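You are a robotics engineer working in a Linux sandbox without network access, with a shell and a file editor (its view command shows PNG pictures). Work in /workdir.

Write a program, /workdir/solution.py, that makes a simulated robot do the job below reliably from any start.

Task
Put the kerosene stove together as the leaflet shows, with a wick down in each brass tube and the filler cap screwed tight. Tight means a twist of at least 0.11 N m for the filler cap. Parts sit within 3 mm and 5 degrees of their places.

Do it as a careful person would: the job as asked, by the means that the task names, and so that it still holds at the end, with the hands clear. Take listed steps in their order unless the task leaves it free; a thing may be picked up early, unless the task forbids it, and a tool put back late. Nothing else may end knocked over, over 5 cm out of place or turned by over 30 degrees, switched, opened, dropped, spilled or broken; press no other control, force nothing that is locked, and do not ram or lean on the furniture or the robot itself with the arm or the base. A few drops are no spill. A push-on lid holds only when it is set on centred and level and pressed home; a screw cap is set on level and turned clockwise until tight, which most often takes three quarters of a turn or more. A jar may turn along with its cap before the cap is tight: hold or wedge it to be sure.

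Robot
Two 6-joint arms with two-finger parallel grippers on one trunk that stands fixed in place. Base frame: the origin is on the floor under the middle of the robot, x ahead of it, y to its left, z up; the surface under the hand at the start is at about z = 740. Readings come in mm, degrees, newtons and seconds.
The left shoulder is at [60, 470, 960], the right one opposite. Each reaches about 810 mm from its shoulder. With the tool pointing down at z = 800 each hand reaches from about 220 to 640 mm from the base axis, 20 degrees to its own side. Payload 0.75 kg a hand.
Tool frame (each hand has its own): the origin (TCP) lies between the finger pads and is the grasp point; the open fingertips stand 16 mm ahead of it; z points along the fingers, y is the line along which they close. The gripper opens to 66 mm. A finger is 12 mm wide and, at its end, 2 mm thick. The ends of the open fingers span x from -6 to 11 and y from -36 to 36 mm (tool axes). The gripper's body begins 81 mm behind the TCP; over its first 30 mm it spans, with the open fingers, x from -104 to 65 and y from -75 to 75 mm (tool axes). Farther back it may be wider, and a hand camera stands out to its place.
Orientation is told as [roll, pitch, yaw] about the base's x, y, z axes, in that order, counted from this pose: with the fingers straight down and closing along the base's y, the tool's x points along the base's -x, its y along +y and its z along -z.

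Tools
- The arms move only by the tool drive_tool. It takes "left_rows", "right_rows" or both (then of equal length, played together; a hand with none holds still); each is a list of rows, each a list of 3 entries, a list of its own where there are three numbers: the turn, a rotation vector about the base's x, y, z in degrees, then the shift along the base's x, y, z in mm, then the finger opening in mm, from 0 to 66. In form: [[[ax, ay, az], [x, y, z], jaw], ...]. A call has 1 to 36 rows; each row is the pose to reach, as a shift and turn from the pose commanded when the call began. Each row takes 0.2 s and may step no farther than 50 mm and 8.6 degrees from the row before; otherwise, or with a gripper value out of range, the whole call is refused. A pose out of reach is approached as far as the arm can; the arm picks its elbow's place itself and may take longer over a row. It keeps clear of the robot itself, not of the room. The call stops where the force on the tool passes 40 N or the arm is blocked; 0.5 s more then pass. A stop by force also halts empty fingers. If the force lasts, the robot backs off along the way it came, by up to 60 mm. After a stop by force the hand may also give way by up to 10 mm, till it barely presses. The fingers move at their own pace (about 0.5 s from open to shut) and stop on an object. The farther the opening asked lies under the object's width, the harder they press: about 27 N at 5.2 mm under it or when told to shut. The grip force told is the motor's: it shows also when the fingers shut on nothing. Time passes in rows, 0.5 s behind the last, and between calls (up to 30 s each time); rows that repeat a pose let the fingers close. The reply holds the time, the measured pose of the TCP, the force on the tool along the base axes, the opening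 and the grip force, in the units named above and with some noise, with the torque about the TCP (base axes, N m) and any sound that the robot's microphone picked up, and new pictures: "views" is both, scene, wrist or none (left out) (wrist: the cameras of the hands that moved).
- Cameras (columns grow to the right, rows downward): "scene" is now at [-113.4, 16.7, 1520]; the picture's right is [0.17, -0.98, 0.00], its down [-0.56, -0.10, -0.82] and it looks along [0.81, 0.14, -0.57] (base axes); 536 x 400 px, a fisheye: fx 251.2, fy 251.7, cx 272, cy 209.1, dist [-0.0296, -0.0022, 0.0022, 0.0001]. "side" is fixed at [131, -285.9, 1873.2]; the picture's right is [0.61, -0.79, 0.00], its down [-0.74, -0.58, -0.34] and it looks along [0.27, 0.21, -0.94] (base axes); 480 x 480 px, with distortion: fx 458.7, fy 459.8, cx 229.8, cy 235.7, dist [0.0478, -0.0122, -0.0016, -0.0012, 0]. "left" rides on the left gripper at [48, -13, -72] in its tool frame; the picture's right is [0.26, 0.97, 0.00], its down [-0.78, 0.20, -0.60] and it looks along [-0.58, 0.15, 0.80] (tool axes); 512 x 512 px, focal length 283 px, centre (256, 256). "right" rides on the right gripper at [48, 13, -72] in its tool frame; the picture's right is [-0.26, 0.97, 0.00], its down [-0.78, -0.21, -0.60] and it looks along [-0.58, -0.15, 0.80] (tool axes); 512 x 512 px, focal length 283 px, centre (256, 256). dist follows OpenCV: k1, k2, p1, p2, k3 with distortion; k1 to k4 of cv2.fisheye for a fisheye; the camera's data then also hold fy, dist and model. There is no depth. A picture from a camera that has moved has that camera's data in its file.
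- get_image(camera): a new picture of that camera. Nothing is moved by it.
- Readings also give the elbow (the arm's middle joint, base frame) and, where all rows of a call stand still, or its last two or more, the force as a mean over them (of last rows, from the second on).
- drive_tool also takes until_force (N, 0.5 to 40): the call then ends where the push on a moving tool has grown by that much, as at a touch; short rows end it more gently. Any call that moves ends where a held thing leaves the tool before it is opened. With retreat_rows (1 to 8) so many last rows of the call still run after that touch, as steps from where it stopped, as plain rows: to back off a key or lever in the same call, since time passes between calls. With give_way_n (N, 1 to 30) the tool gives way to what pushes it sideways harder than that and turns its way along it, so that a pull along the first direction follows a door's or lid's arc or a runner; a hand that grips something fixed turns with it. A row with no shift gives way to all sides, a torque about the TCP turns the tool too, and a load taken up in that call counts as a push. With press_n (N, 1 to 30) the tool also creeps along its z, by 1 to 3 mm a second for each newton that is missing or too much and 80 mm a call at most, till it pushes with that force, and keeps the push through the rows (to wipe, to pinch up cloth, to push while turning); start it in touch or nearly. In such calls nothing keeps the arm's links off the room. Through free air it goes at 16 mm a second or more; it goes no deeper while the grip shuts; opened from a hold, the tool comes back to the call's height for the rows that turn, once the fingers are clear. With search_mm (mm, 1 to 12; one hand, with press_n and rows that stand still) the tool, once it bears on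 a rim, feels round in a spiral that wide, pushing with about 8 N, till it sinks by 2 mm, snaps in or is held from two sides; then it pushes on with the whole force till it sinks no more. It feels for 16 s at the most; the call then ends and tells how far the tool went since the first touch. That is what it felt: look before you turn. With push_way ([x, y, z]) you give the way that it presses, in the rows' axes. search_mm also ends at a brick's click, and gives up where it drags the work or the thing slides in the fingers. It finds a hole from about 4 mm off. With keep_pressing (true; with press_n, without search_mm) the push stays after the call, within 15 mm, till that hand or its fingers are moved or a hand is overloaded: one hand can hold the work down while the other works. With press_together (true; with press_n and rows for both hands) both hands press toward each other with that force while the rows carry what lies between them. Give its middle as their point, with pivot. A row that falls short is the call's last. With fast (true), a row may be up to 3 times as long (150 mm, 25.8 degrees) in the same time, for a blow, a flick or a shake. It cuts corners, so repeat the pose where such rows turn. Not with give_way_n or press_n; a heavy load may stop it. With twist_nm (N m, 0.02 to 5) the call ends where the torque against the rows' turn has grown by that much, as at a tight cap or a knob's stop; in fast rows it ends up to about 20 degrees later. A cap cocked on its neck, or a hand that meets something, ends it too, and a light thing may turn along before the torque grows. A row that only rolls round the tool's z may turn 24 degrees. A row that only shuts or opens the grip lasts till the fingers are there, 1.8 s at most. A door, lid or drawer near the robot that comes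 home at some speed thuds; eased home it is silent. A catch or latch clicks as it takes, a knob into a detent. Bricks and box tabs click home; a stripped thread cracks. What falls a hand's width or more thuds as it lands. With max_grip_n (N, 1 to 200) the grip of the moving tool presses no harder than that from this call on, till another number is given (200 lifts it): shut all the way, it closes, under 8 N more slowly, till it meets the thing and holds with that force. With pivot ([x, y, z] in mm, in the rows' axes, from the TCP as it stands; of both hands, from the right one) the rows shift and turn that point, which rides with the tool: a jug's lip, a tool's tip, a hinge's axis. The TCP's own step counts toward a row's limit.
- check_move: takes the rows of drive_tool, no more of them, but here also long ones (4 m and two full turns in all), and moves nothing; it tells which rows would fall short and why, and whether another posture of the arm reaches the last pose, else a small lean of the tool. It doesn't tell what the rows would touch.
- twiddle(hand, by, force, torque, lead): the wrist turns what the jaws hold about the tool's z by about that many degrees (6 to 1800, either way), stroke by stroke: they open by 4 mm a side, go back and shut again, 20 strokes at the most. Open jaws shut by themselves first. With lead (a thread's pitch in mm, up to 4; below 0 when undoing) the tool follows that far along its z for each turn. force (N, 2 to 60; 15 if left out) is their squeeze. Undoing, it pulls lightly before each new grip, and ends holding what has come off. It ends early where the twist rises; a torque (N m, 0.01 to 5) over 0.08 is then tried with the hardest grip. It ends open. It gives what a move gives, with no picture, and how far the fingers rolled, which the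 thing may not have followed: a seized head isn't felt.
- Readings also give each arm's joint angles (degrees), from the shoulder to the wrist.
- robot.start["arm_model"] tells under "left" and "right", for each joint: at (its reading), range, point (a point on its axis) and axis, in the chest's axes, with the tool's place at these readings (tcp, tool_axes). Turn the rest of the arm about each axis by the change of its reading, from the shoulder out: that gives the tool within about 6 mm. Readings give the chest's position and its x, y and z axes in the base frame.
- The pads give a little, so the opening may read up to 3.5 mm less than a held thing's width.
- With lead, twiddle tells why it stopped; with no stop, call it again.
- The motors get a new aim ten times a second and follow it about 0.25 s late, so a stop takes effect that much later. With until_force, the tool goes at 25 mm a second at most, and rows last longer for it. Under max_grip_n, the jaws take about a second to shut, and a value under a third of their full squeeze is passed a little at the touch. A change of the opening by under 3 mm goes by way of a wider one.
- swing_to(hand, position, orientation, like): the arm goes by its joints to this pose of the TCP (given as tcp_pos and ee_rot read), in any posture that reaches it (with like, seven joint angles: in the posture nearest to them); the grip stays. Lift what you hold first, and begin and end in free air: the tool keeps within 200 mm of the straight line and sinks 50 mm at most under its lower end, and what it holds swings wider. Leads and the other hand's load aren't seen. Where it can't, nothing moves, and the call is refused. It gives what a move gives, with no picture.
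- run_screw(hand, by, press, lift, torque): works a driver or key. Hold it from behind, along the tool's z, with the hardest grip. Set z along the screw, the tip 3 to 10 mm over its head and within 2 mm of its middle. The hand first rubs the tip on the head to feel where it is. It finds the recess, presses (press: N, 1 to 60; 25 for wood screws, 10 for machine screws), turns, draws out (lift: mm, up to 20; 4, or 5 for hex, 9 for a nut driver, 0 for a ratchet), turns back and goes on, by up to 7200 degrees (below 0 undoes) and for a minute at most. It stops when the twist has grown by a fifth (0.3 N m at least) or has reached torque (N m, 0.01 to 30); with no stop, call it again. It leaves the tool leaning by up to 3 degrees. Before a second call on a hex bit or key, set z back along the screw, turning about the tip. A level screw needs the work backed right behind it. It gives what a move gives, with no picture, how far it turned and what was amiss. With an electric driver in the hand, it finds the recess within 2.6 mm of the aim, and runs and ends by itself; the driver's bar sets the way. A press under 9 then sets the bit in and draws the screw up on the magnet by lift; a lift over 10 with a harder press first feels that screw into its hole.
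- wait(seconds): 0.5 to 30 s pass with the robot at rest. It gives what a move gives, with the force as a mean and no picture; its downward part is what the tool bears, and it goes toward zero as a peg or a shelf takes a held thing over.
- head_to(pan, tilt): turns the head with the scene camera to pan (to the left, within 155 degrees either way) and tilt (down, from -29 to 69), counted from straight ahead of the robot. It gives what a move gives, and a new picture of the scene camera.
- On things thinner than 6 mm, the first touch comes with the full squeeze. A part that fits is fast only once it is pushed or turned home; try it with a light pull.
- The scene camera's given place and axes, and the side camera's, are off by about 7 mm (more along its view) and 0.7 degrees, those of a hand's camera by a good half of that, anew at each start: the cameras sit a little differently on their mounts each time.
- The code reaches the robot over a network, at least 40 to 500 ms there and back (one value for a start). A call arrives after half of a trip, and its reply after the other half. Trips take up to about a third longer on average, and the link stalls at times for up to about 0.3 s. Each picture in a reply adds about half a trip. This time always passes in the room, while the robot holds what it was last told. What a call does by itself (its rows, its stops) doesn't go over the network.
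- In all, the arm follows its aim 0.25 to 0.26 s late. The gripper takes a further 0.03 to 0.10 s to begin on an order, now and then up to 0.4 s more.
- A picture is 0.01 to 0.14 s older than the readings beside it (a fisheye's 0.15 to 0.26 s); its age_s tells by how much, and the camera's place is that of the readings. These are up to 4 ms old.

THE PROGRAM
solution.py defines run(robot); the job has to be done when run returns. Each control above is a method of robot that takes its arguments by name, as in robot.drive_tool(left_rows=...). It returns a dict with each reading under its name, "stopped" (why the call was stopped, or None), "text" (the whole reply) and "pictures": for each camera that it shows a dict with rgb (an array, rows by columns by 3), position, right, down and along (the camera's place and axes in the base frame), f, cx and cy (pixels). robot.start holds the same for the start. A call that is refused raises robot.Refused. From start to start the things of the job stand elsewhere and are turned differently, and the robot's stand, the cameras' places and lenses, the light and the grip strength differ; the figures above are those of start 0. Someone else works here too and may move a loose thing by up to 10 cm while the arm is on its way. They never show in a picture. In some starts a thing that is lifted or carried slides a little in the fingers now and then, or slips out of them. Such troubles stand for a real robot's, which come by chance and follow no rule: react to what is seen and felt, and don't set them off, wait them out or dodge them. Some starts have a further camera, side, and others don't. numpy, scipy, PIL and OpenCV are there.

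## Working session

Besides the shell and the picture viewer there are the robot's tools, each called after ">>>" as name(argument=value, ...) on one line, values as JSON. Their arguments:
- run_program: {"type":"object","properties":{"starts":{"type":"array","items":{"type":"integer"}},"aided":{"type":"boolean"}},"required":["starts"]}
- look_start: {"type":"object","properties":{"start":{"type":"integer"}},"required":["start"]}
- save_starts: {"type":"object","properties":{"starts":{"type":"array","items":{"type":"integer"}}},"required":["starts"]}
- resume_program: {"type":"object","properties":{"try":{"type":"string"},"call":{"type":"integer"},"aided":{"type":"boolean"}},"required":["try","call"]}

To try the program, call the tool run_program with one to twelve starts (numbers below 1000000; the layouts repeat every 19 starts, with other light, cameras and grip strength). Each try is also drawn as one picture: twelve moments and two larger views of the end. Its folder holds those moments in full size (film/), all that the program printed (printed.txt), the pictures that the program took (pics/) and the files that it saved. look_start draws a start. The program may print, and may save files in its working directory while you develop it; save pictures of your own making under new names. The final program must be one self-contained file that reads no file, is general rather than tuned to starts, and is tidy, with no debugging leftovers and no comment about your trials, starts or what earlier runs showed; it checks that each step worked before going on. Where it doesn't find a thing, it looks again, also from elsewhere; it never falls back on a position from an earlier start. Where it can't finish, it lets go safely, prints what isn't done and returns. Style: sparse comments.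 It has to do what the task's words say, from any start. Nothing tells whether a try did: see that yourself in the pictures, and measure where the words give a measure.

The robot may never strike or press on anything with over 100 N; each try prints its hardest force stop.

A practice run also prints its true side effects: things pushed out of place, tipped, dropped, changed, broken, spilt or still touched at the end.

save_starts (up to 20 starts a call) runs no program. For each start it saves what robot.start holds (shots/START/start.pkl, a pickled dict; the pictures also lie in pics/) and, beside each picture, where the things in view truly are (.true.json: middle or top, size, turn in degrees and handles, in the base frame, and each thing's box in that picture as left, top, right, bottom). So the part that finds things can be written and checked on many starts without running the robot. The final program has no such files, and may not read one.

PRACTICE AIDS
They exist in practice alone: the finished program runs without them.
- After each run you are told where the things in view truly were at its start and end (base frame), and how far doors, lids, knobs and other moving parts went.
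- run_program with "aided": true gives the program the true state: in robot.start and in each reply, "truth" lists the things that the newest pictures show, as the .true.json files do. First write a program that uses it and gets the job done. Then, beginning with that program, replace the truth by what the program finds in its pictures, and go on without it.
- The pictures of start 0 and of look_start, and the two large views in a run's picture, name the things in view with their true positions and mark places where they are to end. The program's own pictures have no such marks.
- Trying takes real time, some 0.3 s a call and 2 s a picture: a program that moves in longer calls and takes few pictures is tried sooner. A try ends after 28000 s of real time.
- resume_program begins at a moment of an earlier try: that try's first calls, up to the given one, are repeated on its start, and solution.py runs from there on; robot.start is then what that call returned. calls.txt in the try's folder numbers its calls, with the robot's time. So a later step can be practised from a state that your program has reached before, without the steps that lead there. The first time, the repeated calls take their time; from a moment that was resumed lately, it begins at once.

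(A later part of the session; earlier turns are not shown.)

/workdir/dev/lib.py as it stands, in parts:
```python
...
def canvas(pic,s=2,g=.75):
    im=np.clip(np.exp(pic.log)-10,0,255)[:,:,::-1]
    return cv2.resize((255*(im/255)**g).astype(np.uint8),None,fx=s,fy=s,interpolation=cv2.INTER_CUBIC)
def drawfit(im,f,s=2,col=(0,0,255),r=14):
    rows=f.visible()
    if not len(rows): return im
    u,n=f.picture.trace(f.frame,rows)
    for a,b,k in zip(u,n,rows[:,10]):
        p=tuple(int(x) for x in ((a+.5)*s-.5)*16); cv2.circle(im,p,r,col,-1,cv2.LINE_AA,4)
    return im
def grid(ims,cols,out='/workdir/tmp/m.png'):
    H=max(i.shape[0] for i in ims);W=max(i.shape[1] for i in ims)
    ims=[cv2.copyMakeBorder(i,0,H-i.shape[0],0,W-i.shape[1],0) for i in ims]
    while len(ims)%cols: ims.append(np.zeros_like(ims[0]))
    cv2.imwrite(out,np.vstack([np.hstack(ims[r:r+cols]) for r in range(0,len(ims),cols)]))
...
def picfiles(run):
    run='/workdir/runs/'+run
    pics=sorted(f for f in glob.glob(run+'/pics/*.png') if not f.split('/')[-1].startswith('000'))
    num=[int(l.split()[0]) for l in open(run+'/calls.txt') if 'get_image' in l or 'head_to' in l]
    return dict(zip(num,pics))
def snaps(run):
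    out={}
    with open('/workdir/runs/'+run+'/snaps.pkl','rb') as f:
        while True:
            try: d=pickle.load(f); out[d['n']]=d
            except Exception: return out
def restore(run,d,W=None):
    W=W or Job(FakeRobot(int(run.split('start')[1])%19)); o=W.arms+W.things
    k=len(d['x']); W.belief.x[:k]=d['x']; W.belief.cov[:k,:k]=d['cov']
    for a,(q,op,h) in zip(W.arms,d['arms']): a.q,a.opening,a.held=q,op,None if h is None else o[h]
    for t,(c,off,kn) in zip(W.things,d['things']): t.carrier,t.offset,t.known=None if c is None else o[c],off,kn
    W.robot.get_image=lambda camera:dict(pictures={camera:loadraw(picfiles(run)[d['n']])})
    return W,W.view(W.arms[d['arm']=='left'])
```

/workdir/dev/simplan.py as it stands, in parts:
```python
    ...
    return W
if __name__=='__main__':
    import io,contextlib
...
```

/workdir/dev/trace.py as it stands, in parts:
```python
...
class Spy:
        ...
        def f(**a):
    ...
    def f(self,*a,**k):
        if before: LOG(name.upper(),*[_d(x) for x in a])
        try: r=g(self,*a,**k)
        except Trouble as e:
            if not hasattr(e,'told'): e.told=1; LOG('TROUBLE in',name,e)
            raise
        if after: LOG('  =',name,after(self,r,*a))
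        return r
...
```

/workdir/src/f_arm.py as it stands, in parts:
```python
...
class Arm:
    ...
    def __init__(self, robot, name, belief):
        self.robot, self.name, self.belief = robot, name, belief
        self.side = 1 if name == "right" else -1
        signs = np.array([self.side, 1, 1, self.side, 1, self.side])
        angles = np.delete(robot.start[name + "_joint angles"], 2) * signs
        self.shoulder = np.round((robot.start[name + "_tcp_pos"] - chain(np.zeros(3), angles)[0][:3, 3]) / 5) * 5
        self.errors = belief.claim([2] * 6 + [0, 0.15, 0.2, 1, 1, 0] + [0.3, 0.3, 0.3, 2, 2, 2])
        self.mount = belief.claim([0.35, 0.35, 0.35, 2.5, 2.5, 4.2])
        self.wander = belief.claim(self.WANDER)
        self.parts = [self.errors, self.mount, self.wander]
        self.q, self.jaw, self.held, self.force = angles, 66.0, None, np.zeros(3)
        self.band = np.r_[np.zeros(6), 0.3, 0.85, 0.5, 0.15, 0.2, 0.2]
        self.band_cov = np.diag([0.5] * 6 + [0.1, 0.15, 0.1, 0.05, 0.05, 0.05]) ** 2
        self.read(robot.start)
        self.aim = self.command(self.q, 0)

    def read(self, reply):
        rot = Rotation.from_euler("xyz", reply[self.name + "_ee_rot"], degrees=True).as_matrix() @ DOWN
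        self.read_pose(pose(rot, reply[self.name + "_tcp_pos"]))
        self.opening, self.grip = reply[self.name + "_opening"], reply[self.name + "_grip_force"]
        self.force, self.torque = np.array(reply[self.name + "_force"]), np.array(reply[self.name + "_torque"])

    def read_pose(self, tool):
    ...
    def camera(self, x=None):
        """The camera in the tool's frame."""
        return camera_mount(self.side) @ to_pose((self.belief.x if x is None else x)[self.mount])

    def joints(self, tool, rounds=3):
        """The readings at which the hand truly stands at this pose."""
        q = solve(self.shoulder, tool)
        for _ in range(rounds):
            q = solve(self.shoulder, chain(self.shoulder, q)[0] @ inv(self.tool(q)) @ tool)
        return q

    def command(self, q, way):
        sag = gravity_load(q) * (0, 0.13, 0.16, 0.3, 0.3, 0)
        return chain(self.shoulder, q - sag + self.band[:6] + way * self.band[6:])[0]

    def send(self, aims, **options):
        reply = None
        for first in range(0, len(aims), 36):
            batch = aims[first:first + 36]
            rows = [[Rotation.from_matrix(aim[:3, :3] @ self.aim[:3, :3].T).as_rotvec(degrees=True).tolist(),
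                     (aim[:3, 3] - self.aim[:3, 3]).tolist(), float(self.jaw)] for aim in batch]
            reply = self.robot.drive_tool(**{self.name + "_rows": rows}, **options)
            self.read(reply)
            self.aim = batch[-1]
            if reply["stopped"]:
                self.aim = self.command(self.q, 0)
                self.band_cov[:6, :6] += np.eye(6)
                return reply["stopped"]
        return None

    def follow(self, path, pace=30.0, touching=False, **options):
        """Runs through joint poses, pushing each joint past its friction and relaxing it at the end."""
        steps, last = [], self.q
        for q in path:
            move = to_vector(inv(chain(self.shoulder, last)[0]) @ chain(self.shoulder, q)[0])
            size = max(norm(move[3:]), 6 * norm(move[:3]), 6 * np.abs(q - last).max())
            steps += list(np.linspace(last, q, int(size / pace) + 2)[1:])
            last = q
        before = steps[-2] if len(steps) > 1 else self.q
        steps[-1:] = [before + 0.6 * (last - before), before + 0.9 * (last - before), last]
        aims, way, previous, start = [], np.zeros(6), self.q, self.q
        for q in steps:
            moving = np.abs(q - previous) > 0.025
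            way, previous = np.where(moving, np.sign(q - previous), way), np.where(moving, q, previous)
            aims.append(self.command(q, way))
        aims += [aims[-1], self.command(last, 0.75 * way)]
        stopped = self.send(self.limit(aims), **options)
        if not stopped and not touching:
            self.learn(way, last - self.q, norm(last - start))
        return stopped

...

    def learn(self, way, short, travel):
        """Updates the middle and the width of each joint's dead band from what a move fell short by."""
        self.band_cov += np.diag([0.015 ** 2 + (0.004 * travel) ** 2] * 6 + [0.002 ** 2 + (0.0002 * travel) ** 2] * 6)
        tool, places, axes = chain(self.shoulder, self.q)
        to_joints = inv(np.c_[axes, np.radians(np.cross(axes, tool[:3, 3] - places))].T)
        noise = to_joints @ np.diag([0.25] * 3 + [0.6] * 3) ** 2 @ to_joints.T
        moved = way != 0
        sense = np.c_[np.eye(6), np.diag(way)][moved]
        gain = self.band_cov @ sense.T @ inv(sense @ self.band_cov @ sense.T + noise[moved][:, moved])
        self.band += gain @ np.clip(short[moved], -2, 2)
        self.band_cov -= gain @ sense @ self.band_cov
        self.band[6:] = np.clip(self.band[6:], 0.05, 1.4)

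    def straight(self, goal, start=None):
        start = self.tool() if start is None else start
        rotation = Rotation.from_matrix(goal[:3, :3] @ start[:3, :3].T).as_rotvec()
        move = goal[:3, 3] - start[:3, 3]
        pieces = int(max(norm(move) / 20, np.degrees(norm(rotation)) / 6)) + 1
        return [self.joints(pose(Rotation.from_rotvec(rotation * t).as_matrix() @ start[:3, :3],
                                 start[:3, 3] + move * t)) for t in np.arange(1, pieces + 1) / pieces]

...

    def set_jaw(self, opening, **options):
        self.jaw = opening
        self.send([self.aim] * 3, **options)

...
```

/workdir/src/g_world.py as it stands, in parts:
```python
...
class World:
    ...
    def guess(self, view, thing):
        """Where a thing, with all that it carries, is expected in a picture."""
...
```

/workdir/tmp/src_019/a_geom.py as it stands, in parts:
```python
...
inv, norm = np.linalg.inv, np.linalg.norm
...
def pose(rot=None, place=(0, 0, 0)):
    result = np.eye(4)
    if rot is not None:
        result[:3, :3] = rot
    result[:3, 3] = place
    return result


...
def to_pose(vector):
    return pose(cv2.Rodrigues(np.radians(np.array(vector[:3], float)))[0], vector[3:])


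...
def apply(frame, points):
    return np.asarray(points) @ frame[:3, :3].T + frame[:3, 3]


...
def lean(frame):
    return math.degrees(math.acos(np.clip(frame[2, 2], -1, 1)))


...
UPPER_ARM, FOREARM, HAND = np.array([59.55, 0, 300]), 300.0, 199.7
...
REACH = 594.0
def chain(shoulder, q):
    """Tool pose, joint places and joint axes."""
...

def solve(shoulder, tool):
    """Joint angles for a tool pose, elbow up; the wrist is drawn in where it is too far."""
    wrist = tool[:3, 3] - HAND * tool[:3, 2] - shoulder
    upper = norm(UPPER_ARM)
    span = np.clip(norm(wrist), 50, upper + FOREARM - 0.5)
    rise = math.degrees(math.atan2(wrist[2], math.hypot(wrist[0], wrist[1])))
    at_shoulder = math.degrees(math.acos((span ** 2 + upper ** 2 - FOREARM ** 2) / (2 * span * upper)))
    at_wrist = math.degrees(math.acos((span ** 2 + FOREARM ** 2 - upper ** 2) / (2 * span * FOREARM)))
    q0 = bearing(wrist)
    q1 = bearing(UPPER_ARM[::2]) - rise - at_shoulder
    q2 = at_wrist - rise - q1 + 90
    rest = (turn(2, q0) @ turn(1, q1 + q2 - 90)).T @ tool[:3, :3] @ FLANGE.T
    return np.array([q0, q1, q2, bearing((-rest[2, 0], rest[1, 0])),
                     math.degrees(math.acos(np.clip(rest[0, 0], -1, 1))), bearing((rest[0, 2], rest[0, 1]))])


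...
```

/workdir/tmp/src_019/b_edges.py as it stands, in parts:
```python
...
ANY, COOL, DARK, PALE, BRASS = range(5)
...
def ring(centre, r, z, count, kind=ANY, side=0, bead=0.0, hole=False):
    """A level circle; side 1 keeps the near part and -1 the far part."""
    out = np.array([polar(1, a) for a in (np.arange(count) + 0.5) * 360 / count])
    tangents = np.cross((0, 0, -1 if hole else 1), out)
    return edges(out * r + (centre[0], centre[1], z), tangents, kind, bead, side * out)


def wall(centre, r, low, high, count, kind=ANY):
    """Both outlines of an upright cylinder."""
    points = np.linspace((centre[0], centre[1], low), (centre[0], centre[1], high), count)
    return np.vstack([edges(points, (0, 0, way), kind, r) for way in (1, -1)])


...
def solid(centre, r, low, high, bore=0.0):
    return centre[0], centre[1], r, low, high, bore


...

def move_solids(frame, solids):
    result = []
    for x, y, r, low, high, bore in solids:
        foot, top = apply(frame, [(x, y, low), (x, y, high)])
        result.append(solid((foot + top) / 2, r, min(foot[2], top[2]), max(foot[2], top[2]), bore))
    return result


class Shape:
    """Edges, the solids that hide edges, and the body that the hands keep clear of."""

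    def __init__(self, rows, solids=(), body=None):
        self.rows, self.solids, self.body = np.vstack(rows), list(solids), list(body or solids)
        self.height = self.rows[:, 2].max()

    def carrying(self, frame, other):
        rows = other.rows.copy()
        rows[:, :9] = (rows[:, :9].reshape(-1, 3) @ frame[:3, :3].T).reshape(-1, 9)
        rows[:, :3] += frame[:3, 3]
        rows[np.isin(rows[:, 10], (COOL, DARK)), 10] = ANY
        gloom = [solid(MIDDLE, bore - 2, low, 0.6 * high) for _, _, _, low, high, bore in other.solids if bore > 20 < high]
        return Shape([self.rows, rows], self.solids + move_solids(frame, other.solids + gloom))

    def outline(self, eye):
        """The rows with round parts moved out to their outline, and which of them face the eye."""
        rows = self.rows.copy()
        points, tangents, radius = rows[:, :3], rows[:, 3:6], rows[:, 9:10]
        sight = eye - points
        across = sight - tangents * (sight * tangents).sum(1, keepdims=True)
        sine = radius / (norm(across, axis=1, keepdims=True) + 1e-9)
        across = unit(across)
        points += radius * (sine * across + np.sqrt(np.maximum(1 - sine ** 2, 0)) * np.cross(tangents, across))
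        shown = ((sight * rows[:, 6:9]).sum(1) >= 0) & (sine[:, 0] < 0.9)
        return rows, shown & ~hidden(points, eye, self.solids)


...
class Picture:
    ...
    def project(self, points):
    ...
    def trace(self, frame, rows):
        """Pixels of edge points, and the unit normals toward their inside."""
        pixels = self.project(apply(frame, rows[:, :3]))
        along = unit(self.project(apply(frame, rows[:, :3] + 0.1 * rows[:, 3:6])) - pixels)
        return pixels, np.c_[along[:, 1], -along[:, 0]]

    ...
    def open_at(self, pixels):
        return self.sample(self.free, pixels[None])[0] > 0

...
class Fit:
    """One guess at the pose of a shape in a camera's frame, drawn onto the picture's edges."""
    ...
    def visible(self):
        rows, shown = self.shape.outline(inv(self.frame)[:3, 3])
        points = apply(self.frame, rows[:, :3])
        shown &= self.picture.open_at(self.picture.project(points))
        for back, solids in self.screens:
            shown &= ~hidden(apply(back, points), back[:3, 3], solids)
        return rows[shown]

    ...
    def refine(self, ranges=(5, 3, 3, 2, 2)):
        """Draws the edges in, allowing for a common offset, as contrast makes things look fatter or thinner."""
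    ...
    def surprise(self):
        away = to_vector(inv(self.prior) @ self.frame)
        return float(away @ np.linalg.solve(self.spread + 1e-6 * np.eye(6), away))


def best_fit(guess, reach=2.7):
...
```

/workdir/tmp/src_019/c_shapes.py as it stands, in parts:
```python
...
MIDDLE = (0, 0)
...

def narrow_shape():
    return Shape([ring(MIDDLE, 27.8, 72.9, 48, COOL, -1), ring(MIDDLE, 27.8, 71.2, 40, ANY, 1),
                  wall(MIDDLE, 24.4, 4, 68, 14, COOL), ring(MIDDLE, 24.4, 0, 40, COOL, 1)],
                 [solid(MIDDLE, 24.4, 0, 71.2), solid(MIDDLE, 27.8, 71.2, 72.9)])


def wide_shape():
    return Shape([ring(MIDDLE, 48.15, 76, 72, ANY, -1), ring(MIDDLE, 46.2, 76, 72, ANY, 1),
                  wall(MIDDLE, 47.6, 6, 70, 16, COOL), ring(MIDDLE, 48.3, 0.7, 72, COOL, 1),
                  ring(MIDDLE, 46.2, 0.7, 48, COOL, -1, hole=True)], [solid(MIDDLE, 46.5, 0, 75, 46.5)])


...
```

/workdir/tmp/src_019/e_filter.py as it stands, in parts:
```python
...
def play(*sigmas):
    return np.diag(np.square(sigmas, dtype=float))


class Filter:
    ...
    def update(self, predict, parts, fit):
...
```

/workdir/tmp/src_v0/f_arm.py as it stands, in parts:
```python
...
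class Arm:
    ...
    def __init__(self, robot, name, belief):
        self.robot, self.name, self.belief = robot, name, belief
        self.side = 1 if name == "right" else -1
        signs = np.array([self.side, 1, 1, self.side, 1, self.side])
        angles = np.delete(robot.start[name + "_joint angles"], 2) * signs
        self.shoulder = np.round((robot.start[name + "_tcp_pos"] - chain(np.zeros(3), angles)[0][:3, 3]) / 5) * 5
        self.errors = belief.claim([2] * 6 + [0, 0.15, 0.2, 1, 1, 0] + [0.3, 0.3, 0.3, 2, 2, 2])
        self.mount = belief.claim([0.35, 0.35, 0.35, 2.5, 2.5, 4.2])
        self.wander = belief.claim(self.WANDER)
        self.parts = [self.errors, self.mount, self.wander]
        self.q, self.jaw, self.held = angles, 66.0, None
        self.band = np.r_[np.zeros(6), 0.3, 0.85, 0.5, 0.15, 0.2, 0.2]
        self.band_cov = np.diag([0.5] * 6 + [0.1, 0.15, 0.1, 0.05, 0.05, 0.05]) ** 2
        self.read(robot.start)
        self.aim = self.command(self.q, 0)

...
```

View /workdir/tmp/m.png

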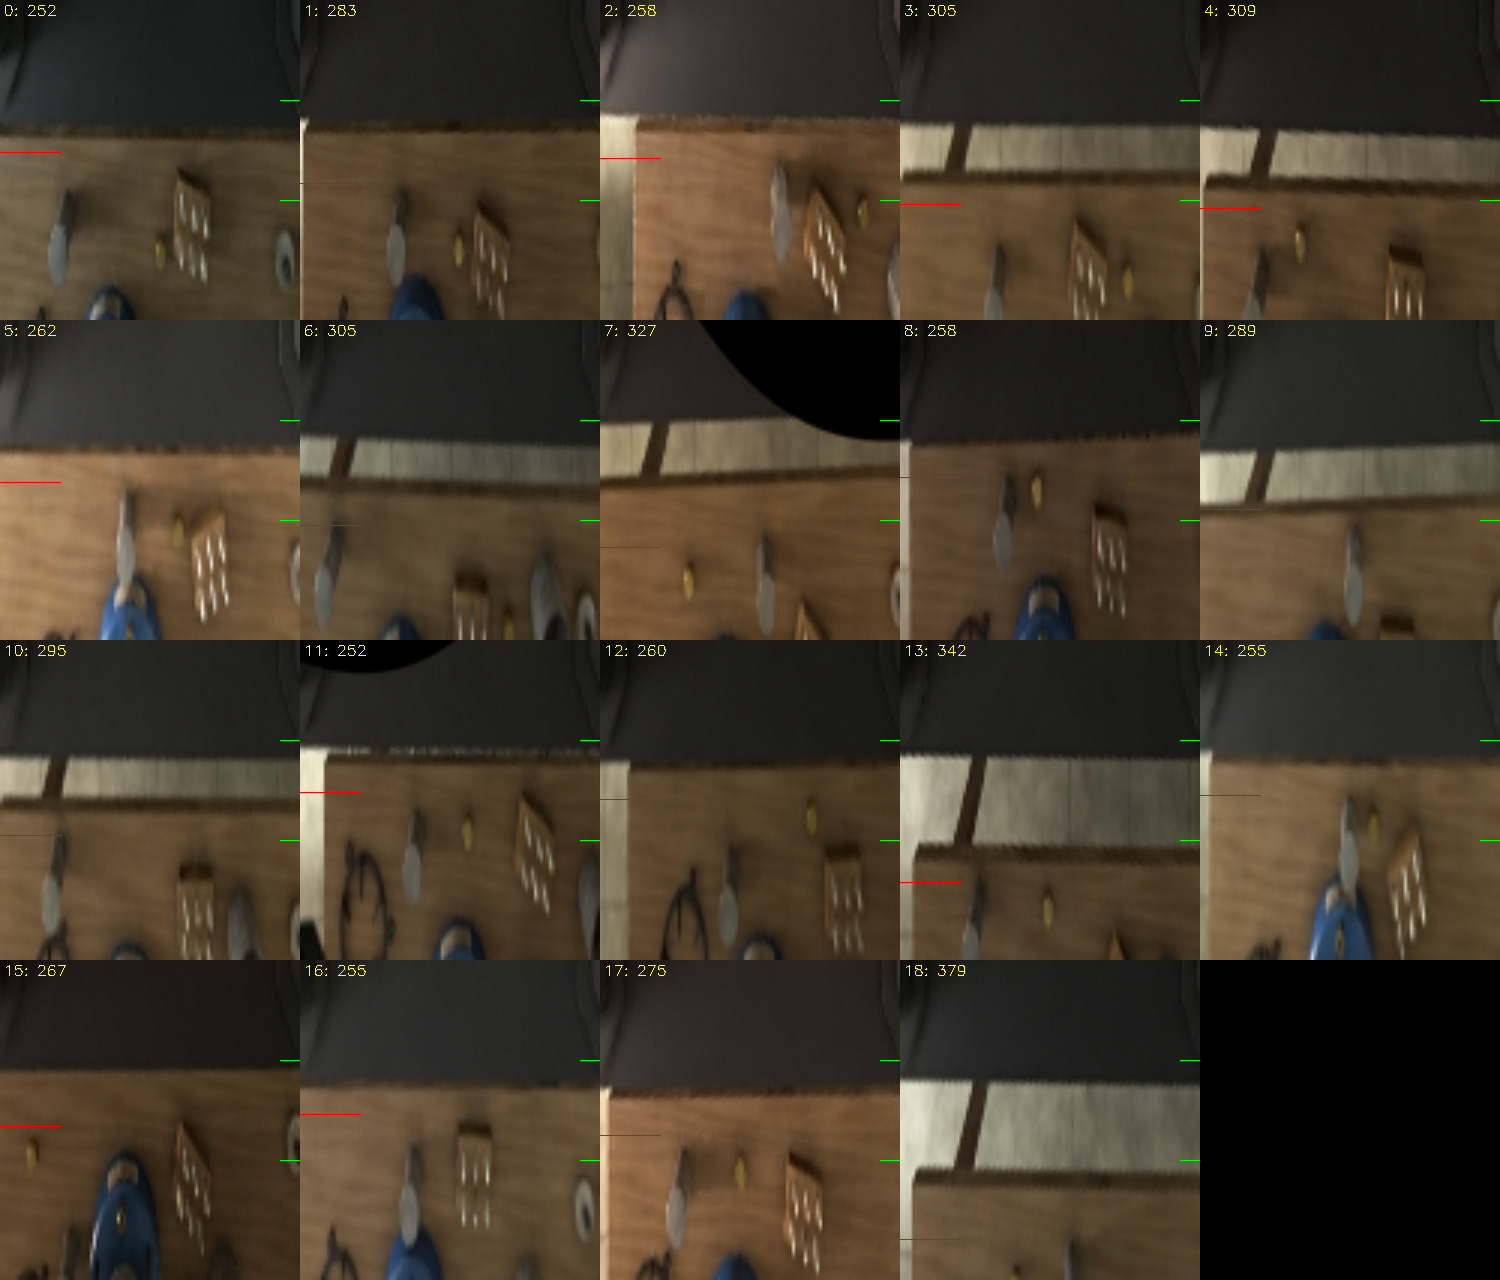

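```bash
cd /workdir; nproc; cat > tmp/n4.py <<'E'
exec(open('/workdir/dev/lib.py').read())
name=sys.argv[1]; out=[]
for s in (3,9,12,26,30,31,32,33,34,36):
    run='023_start%d'%s; S=snaps(run); W=None; c=0
    full={'narrow':'narrow sleeve','wide':'wide sleeve','shield':'heat shield'}[name]
    ns=sorted({int(l.split(']')[0][1:]) for l in open('/workdir/runs/'+run+'/log.txt') if 'see '+full in l})
    L=open('/workdir/runs/'+run+'/log.txt').read(); m=re.search(r'\[(\d+)\] TAKE '+full,L)
    if not m: continue
    for n in ns:
        if n not in S or n<int(m.group(1)) or c>11: continue
        W,v=restore(run,S[n],W); th=getattr(W,name)
        if not th.known or th.carrier is W.tank: continue
        g=W.guess(v,th); 
        if norm(g.frame[:3,3])>300 or len(g.visible())<20: continue
        kind='table' if th.carrier is None else 'own' if th.carrier is v.arm else 'watch'
        g.spread=g.spread+play(1,1,0,1.5,1.5,1.5); g.signed=False; f=best_fit(g); c+=1
        f.picture.slopes={}; f.picture.log=f.picture.log.astype(np.float16)
        out.append((run,n,kind,f))
pickle.dump([(r,n,k,vars(f.picture),f.frame,f.prior,f.spread,f.screens,f.score) for r,n,k,f in out],open('/workdir/tmp/views_%s.pkl'%name,'wb'))
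for k in('table','own','watch'): print(name,k,np.sort([f.score for r,n,kk,f in out if kk==k]).round(2))
E
python3 tmp/n4.py narrow & python3 tmp/n4.py wide; wait
```

```text
2
narrow table [0.09 0.52 0.56 0.56 0.58 0.58 0.58 0.59 0.59 0.59 0.61 0.62 0.63 0.63 0.63 0.64 0.64 0.66 0.67 0.68 0.7  0.7  0.72 0.73 0.74 0.74 0.74 0.75 0.75 0.75 0.75 0.76 0.77
 0.77 0.77 0.8  0.87 0.92]
narrow own [0.28 0.4  0.54 0.55 0.56 0.56 0.56 0.56 0.57 0.58 0.58 0.59 0.59 0.59 0.59 0.6  0.61 0.61 0.61 0.61 0.61 0.62 0.62 0.62 0.62 0.63 0.66 0.66 0.67 0.67 0.69 0.69 0.7
 0.7  0.71 0.75 0.76 0.78]
narrow watch []
wide table [0.15 0.17 0.18 0.18 0.19 0.21 0.22 0.29 0.31 0.59 0.63 0.65 0.68 0.68 0.68 0.68 0.68 0.69 0.69 0.7  0.7  0.7  0.71 0.71 0.71 0.72 0.72 0.73 0.73 0.74 0.75 0.75 0.76
 0.76 0.77 0.78 0.78 0.78 0.8  0.83 0.87 0.87 0.91]
wide own [0.51 0.54 0.57 0.59 0.6  0.62 0.62 0.62 0.63 0.63 0.64 0.65 0.66 0.66 0.67 0.69 0.7  0.71 0.71 0.72 0.74 0.75 0.75 0.75 0.77 0.79 0.82 0.85 0.86 0.89]
wide watch []
```

```bash
cd /workdir; sed -i 's/>300 or/>420 or/; s/c>11/c>13/' tmp/n4.py; (python3 tmp/n4.py narrow | grep watch & python3 tmp/n4.py wide | grep watch; wait); cat > tmp/n5.py <<'E'
exec(open('/workdir/dev/lib.py').read())
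def loadviews(name,shape):
    out=[]
    for r,n,k,pv,frame,prior,spread,screens,score in pickle.load(open('/workdir/tmp/views_%s.pkl'%name,'rb')):
        p=Picture.__new__(Picture); p.__dict__.update(pv); p.log=p.log.astype(np.float32)
        f=Fit(p,shape,prior,spread,False,screens); f.frame=frame; f.score=score; out.append((r,n,k,f))
    return out
if __name__=='__main__':
    ims=[]
    V=loadviews('wide',wide_shape()); V=[v for v in V if v[3].score<0.35][:3]
    N=loadviews('narrow',narrow_shape()); V+=[v for v in N if v[2]=='own'][::14][:3]+[v for v in N if v[2]=='watch'][::14][:3]
    for r,n,k,f in V:
        im=drawfit(canvas(f.picture,2),f); u=f.picture.trace(f.frame,f.visible())[0]*2; c=(u.min(0)+u.max(0))/2; w=int(min(max((u.max(0)-u.min(0)).max()*1.15,250),1024)); x,y=np.clip(c-w/2,0,1024-w).astype(int)
        im=cv2.resize(im[y:y+w,x:x+w],(480,480),interpolation=cv2.INTER_AREA); cv2.putText(im,'%s %d %.2f'%(r[9:],n,f.score),(5,20),0,.6,(0,255,255),2); ims.append(im)
    grid(ims,3)
E
python3 tmp/n5.py
```

```text
narrow watch []
wide watch []
```

View /workdir/tmp/m.png

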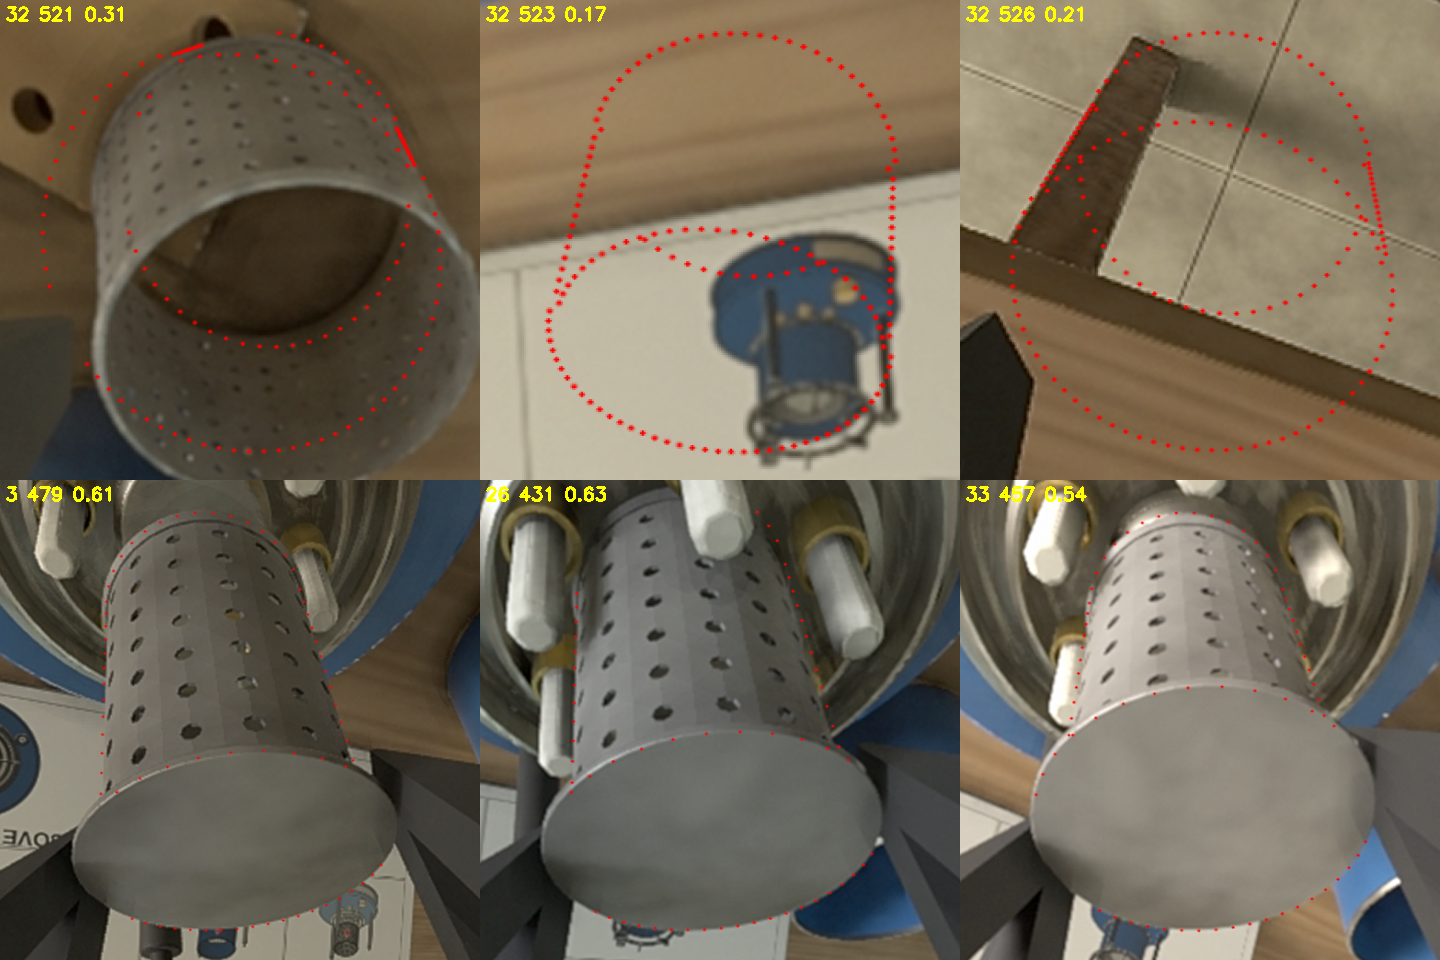

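```bash
cd /workdir; sed -i 's/^    for n in ns:/    for n in sorted(set(ns)|{k-1 for k in ns}):/' tmp/n4.py; python3 tmp/n4.py narrow | grep -A1 watch; cat > tmp/n6.py <<'E'
exec(open('/workdir/tmp/n5.py').read().split("if __name__")[0])
def mk(p):
    return Shape([ring(MIDDLE, p[0], p[1], 48, COOL, -1), ring(MIDDLE, p[2], p[3], 40, ANY, 1),
                  wall(MIDDLE, p[4], 4, 68, 14, COOL), ring(MIDDLE, p[5], p[6], 40, COOL, 1)],
                 [solid(MIDDLE, min(p[4],p[5]), 0, 71.2), solid(MIDDLE, min(p[0],p[2]), 71.2, min(p[1],72.9))])
V=[v for v in loadviews('narrow',narrow_shape()) if v[3].score>0.45][::2]
def ev(p,by=False):
    sh=mk(p); r=[]
    for _,_,k,f in V:
        g=copy.copy(f); g.shape=sh; g.spread=f.spread-play(.8,.8,0,1.2,1.2,1.2); g.refine((3,2,2)); r.append((k,g.score-0.004*g.surprise()))
    if by: return {k:np.mean([s for kk,s in r if kk==k]).round(3) for k in('table','own','watch')}
    return np.mean([s for _,s in r])
for start in ([27.8,72.9,27.8,71.2,24.4,24.4,0],[27.5,72.9,27.3,72.9,24,24.4,0.3])[int(sys.argv[1]):][:1]:
    p=np.array(start,float); best=ev(p); print(best,ev(p,1))
    for step in (.4,.4,.2,.2):
        for i in (0,2,3,4,5,6):
            for s in (step,-step):
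                q=p.copy(); q[i]+=s; e=ev(q)
                if e>best: p,best=q,e; break
        print(p,best,flush=True)
    print(ev(p,1))
E
python3 tmp/n6.py 0 > tmp/o0.txt & python3 tmp/n6.py 1 > tmp/o1.txt; wait; cat tmp/o0.txt tmp/o1.txt
```

```text
narrow watch [0.29 0.36 0.44 0.48 0.48 0.49 0.49 0.5  0.5  0.51 0.51 0.52 0.52 0.52 0.55 0.55 0.57 0.57 0.57 0.57 0.58 0.6  0.6  0.6  0.63 0.63 0.63 0.63 0.64 0.64 0.65 0.65 0.69
 0.69]
0.6180494814270053 {'table': np.float64(0.713), 'own': np.float64(0.553), 'watch': np.float64(0.554)}
[27.8 72.9 27.8 71.6 24.  24.   0.4] 0.6565425875750335
[27.8 72.9 27.8 71.6 23.6 24.   0.4] 0.6661997151750907
[27.8 72.9 27.8 71.8 23.8 24.   0.2] 0.66945935494661
[27.8 72.9 27.8 71.8 23.8 24.   0.2] 0.66945935494661
{'table': np.float64(0.764), 'own': np.float64(0.623), 'watch': np.float64(0.585)}
0.5955477183299341 {'table': np.float64(0.697), 'own': np.float64(0.488), 'watch': np.float64(0.574)}
[27.9 72.9 27.7 72.5 23.6 24.   0.3] 0.6477429169285192
[27.5 72.9 27.7 72.1 23.6 23.6  0.3] 0.6574733649804515
[27.7 72.9 27.7 71.9 23.6 23.6  0.5] 0.672567020237145
[27.7 72.9 27.7 71.9 23.6 23.6  0.5] 0.672567020237145
{'table': np.float64(0.765), 'own': np.float64(0.633), 'watch': np.float64(0.583)}
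```

```bash
cd /workdir; for r in $(grep -l 'left the tool\|slipped' runs/*/log.txt); do d=$(dirname $r); echo "== $d"; grep -B7 -m1 'left the tool\|slipped' $r | grep -E 'jaw 0|SET_|left the|slipped' | cut -c1-110; n=$(grep -m1 'left the tool\|slipped' $r | sed -E 's/^\[([0-9]+)\].*/\1/'); awk -v n=$n '$1>=n-3&&$1<=n+1' $d/calls.txt | tr '\n' ';'; echo; done; grep -E 'TAKE|SET_|TRUTH|TROUBLE' runs/022_start6/log.txt | head -12 | cut -c1-150
```

```text
== runs/012_start8
[85]   stopped: stopped in row 4 (right hand): the held thing left the tool; the commanded pose is now the mea
82 165.3 s drive_tool;83 165.4 s get_image;84 167.0 s drive_tool;85 168.3 s drive_tool;86 170.9 s drive_tool;
== runs/015_start14
[28]   stopped: stopped in row 4 (right hand): the held thing left the tool; the commanded pose is now the mea
25 67.9 s drive_tool;26 70.8 s drive_tool;27 71.0 s get_image;28 73.3 s drive_tool;
== runs/015_start5
[24]   stopped: stopped in row 6 (right hand): the held thing left the tool; the commanded pose is now the mea
21 58.4 s drive_tool;22 58.5 s get_image;23 60.3 s drive_tool;24 62.1 s drive_tool;25 62.2 s get_image;
== runs/019_start12
[52]   jaw 0 op 28.3 grip 33 F[-1.4  0.6  0.1] T[-5. -7.  0.]
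[54] SET_IN left [91.2  0.  65. ] 270
[55]   stopped: stopped in row 18 (left hand): the held thing left the tool; the commanded pose is now the mea
52 211.0 s drive_tool;53 214.0 s drive_tool;54 214.4 s get_image;55 219.7 s drive_tool;56 221.4 s drive_tool;
== runs/019_start6
[52]   jaw 0 op 28.4 grip 32 F[-0.5  1.6  1.9] T[ 1.  4. -1.]
[53]   stopped: stopped in row 7 (left hand): the held thing left the tool; the commanded pose is now the meas
50 204.3 s drive_tool;51 206.0 s drive_tool;52 207.4 s drive_tool;53 209.8 s drive_tool;54 211.2 s drive_tool;
== runs/022_start2
[124]   stopped: stopped in row 12 (left hand): the held thing left the tool; the commanded pose is now the me
121 314.4 s drive_tool;122 317.1 s drive_tool;123 325.2 s drive_tool;124 328.4 s drive_tool;125 330.0 s drive_tool;
== runs/022_start5
[92]   stopped: stopped in row 17 (right hand): the held thing left the tool; the commanded pose is now the me
89 272.1 s drive_tool;90 273.9 s drive_tool;91 274.0 s get_image;92 279.2 s drive_tool;93 283.0 s drive_tool;
== runs/022_start8
[85]   stopped: stopped in row 23 (right hand): the held thing left the tool; the commanded pose is now the me
82 245.0 s drive_tool;83 245.0 s get_image;84 245.6 s get_image;85 251.8 s drive_tool;86 255.6 s drive_tool;
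== runs/022_start9
[99]   stopped: stopped in row 4 (left hand): the held thing left the tool; the commanded pose is now the meas
96 321.4 s drive_tool;97 323.4 s drive_tool;98 323.8 s get_image;99 330.9 s drive_tool;100 332.6 s drive_tool;
== runs/023_start32
[514]   jaw 0 op 1.4 grip 32 F[-0.8  0.2  0.1] T[-5. -3. -1.]
[515] SET_IN left [ 0.  0. 92.] 130
[516]   stopped: stopped in row 11 (left hand): the held thing left the tool; the commanded pose is now the me
513 1330.5 s drive_tool;514 1332.0 s drive_tool;515 1334.8 s drive_tool;516 1338.0 s drive_tool;517 1339.6 s drive_tool;
[42] TAKE filler cap <0.57 left t0 a320>
[46]   TRUTH moved heat shield [539. 111. 786.] [580. 181. 786.] -28.0 -25.0 0
[56] SET_ASIDE left [300.   0. 740.]
[74] TAKE filler cap <0.20 right t0 a80>
[88] SET_IN right [91.2  0.  65. ] 100
[154]   TRUTH moved filler cap [ 415. -223.  819.] [ 388. -249.  748.] 163.0 88.0 180
[162] TROUBLE in check_seat the filler cap does not sit in its place
[163] TAKE filler cap <0.23 right t0 a190>
[173] TROUBLE in take the fingers missed the filler cap
[175] TAKE filler cap <0.23 right t0 a190>
[184] TROUBLE in take the fingers missed the filler cap
[186] TAKE filler cap <0.23 right t0 a190>
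```

```bash
cd /workdir; rm -rf tmp/src_023; cp -r src tmp/src_023; cat > tmp/ed.py <<'E'
def sub(f,a,b):
    s=open('/workdir/src/'+f).read(); assert s.count(a)==1,(f,a,s.count(a)); open('/workdir/src/'+f,'w').write(s.replace(a,b))
def between(f,a,b,new):
    s=open('/workdir/src/'+f).read(); assert s.count(a)==1,(f,a,s.count(a)); i=s.index(a); j=s.index(b,i) if b else len(s); open('/workdir/src/'+f,'w').write(s[:i]+new+s[j:])
E
python3 - <<'E'
exec(open('/workdir/tmp/ed.py').read())
# kinematics and arm
sub('a_geom.py','def solve(shoulder, tool):','def solve(shoulder, tool, farthest=605.3):')
sub('a_geom.py','np.clip(norm(wrist), 50, upper + FOREARM - 0.5)','np.clip(norm(wrist), 50, farthest)')
sub('f_arm.py','''        self.band_cov = np.diag([0.5] * 6 + [0.1, 0.15, 0.1, 0.05, 0.05, 0.05]) ** 2
        self.read(robot.start)
        self.aim = self.command(self.q, 0)
''','''        self.band_cov = play(*[0.5] * 6, 0.1, 0.15, 0.1, 0.05, 0.05, 0.05, *[0] * 6)
        self.read(robot.start)
        self.guess_aim()

    def guess_aim(self):
        """Rows count from the pose last commanded, which is known only roughly at the start and after a stop."""
        self.aim = self.command(self.q, 0)
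        self.band_cov[12:], self.band_cov[:, 12:] = 0, 0
        self.band_cov[12:, 12:] = play(1.2, 1.2, 1.2, 3, 3, 6)
''')
sub('f_arm.py','''@ inv(self.tool(q)) @ tool)''','''@ inv(self.tool(q)) @ tool, REACH + 7)''')
between('f_arm.py','        reply = None\n','    def follow','''        """Plays tool poses as rows; returns why they were cut short, if they were."""
        for first in range(0, len(aims), 36):
            batch = aims[first:first + 36]
            rows = [[Rotation.from_matrix(aim[:3, :3] @ self.aim[:3, :3].T).as_rotvec(degrees=True).tolist(),
                     (aim[:3, 3] - self.aim[:3, 3]).tolist(), float(self.jaw)] for aim in batch]
            reply = self.robot.drive_tool(**{self.name + "_rows": rows}, **options)
            self.read(reply)
            self.aim = batch[-1]
            if reply["stopped"] or "out of reach" in reply["text"]:
                self.guess_aim()
                return reply["stopped"] or "out of reach"
        return None

''')
between('f_arm.py','    def learn','    def straight','''    def learn(self, way, short, travel):
        """Updates each joint's dead band, and the pose last commanded, from what a move fell short by."""
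        self.band_cov[:12, :12] += np.diag(np.repeat(np.hypot((0.015, 0.002), (0.004 * travel, 0.0002 * travel)), 6) ** 2)
        tool, places, axes = chain(self.shoulder, self.q)
        to_joints = inv(np.c_[axes, np.radians(np.cross(axes, tool[:3, 3] - places))].T)
        noise = to_joints @ play(0.25, 0.25, 0.25, 0.6, 0.6, 0.6) @ to_joints.T
        moved = way != 0
        sense = np.c_[np.eye(6), np.diag(way), to_joints][moved]
        gain = self.band_cov @ sense.T @ inv(sense @ self.band_cov @ sense.T + noise[moved][:, moved])
        change = gain @ short[moved] / max(1, np.abs(short[:3]).max() / 2)
        self.band_cov -= gain @ sense @ self.band_cov
        self.band += change[:12]
        self.band[6:] = np.clip(self.band[6:], 0.05, 1.4)
        self.aim = pose(to_pose(-change[12:])[:3, :3] @ self.aim[:3, :3], self.aim[:3, 3] - change[15:])

''')
sub('f_arm.py','''        self.force, self.torque = np.array(reply[self.name + "_force"]), np.array(reply[self.name + "_torque"])
''','')
sub('f_arm.py','''        self.opening, self.grip = reply[self.name + "_opening"], reply[self.name + "_grip_force"]
''','''        self.opening = reply[self.name + "_opening"]
''')
sub('f_arm.py','self.q, self.jaw, self.held, self.force = angles, 66.0, None, np.zeros(3)','self.q, self.jaw, self.held = angles, 66.0, None')
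sub('f_arm.py','''    def set_jaw(self, opening, **options):
        self.jaw = opening
        self.send([self.aim] * 3, **options)''','''    def set_jaw(self, opening):
        self.jaw = opening
        self.send([self.aim] * 3)''')
# shapes
between('c_shapes.py','def narrow_shape','def wide_shape','''def narrow_shape():
    return Shape([ring(MIDDLE, 27.7, 72.9, 48, COOL, -1), ring(MIDDLE, 27.7, 71.8, 40, ANY, 1),
                  wall(MIDDLE, 23.7, 4, 68, 14, COOL), ring(MIDDLE, 23.8, 0.4, 40, COOL, 1)],
                 [solid(MIDDLE, 23.7, 0, 71.2), solid(MIDDLE, 27.7, 71.2, 72.9)])


''')
sub('b_edges.py','''        rows = self.rows.copy()
        points, tangents, radius''','''        rows = self.rows.copy()
        rows[(rows[:, 5] == 0) & (rows[:, 2] > eye[2]), 3:9] *= -1  # level edges seen from below
        points, tangents, radius''')
between('b_edges.py','def move_solids','class Shape','''def move_solids(frame, solids):
    """Upright cylinders around the moved ones."""
    result, sine = [], norm(frame[:2, 2]) * (lean(frame) > 5)
    for x, y, r, low, high, bore in solids:
        foot, top = apply(frame, [(x, y, low), (x, y, high)])
        result.append(solid((foot + top) / 2, math.hypot(r, sine * (high - low) / 2), min(foot[2], top[2]) - sine * r,
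                            max(foot[2], top[2]) + sine * r, 0 if sine else bore))
    return result


''')
E
python3 - <<'E'
import sys; sys.argv=['x']
exec(open('/workdir/dev/lib.py').read())
run='022_start6'; P=picfiles(run); S=snaps(run); ims=[]
for n in sorted(S):
    if 152<=n<=200 and len(ims)<8:
        W,v=restore(run,S[n]); back=inv(v.camera(W.belief.x)); c=apply(back,[(388,-249,748.)]); u=v.picture.project(c)[0]
        if v.picture.open_at(u[None])[0]:
            w=int(283*30/c[0,2]); x,y=u.astype(int); im=cv2.copyMakeBorder(canvas(v.picture,1),200,200,200,200,0)[y+200-w:y+200+w,x+200-w:x+200+w]; im=cv2.resize(im,(360,360),interpolation=cv2.INTER_CUBIC); cv2.putText(im,'%d %.0f'%(n,norm(c)),(5,20),0,.6,(0,255,255),2); ims.append(im)
grid(ims,4)
E
```

```text
(no output)
```

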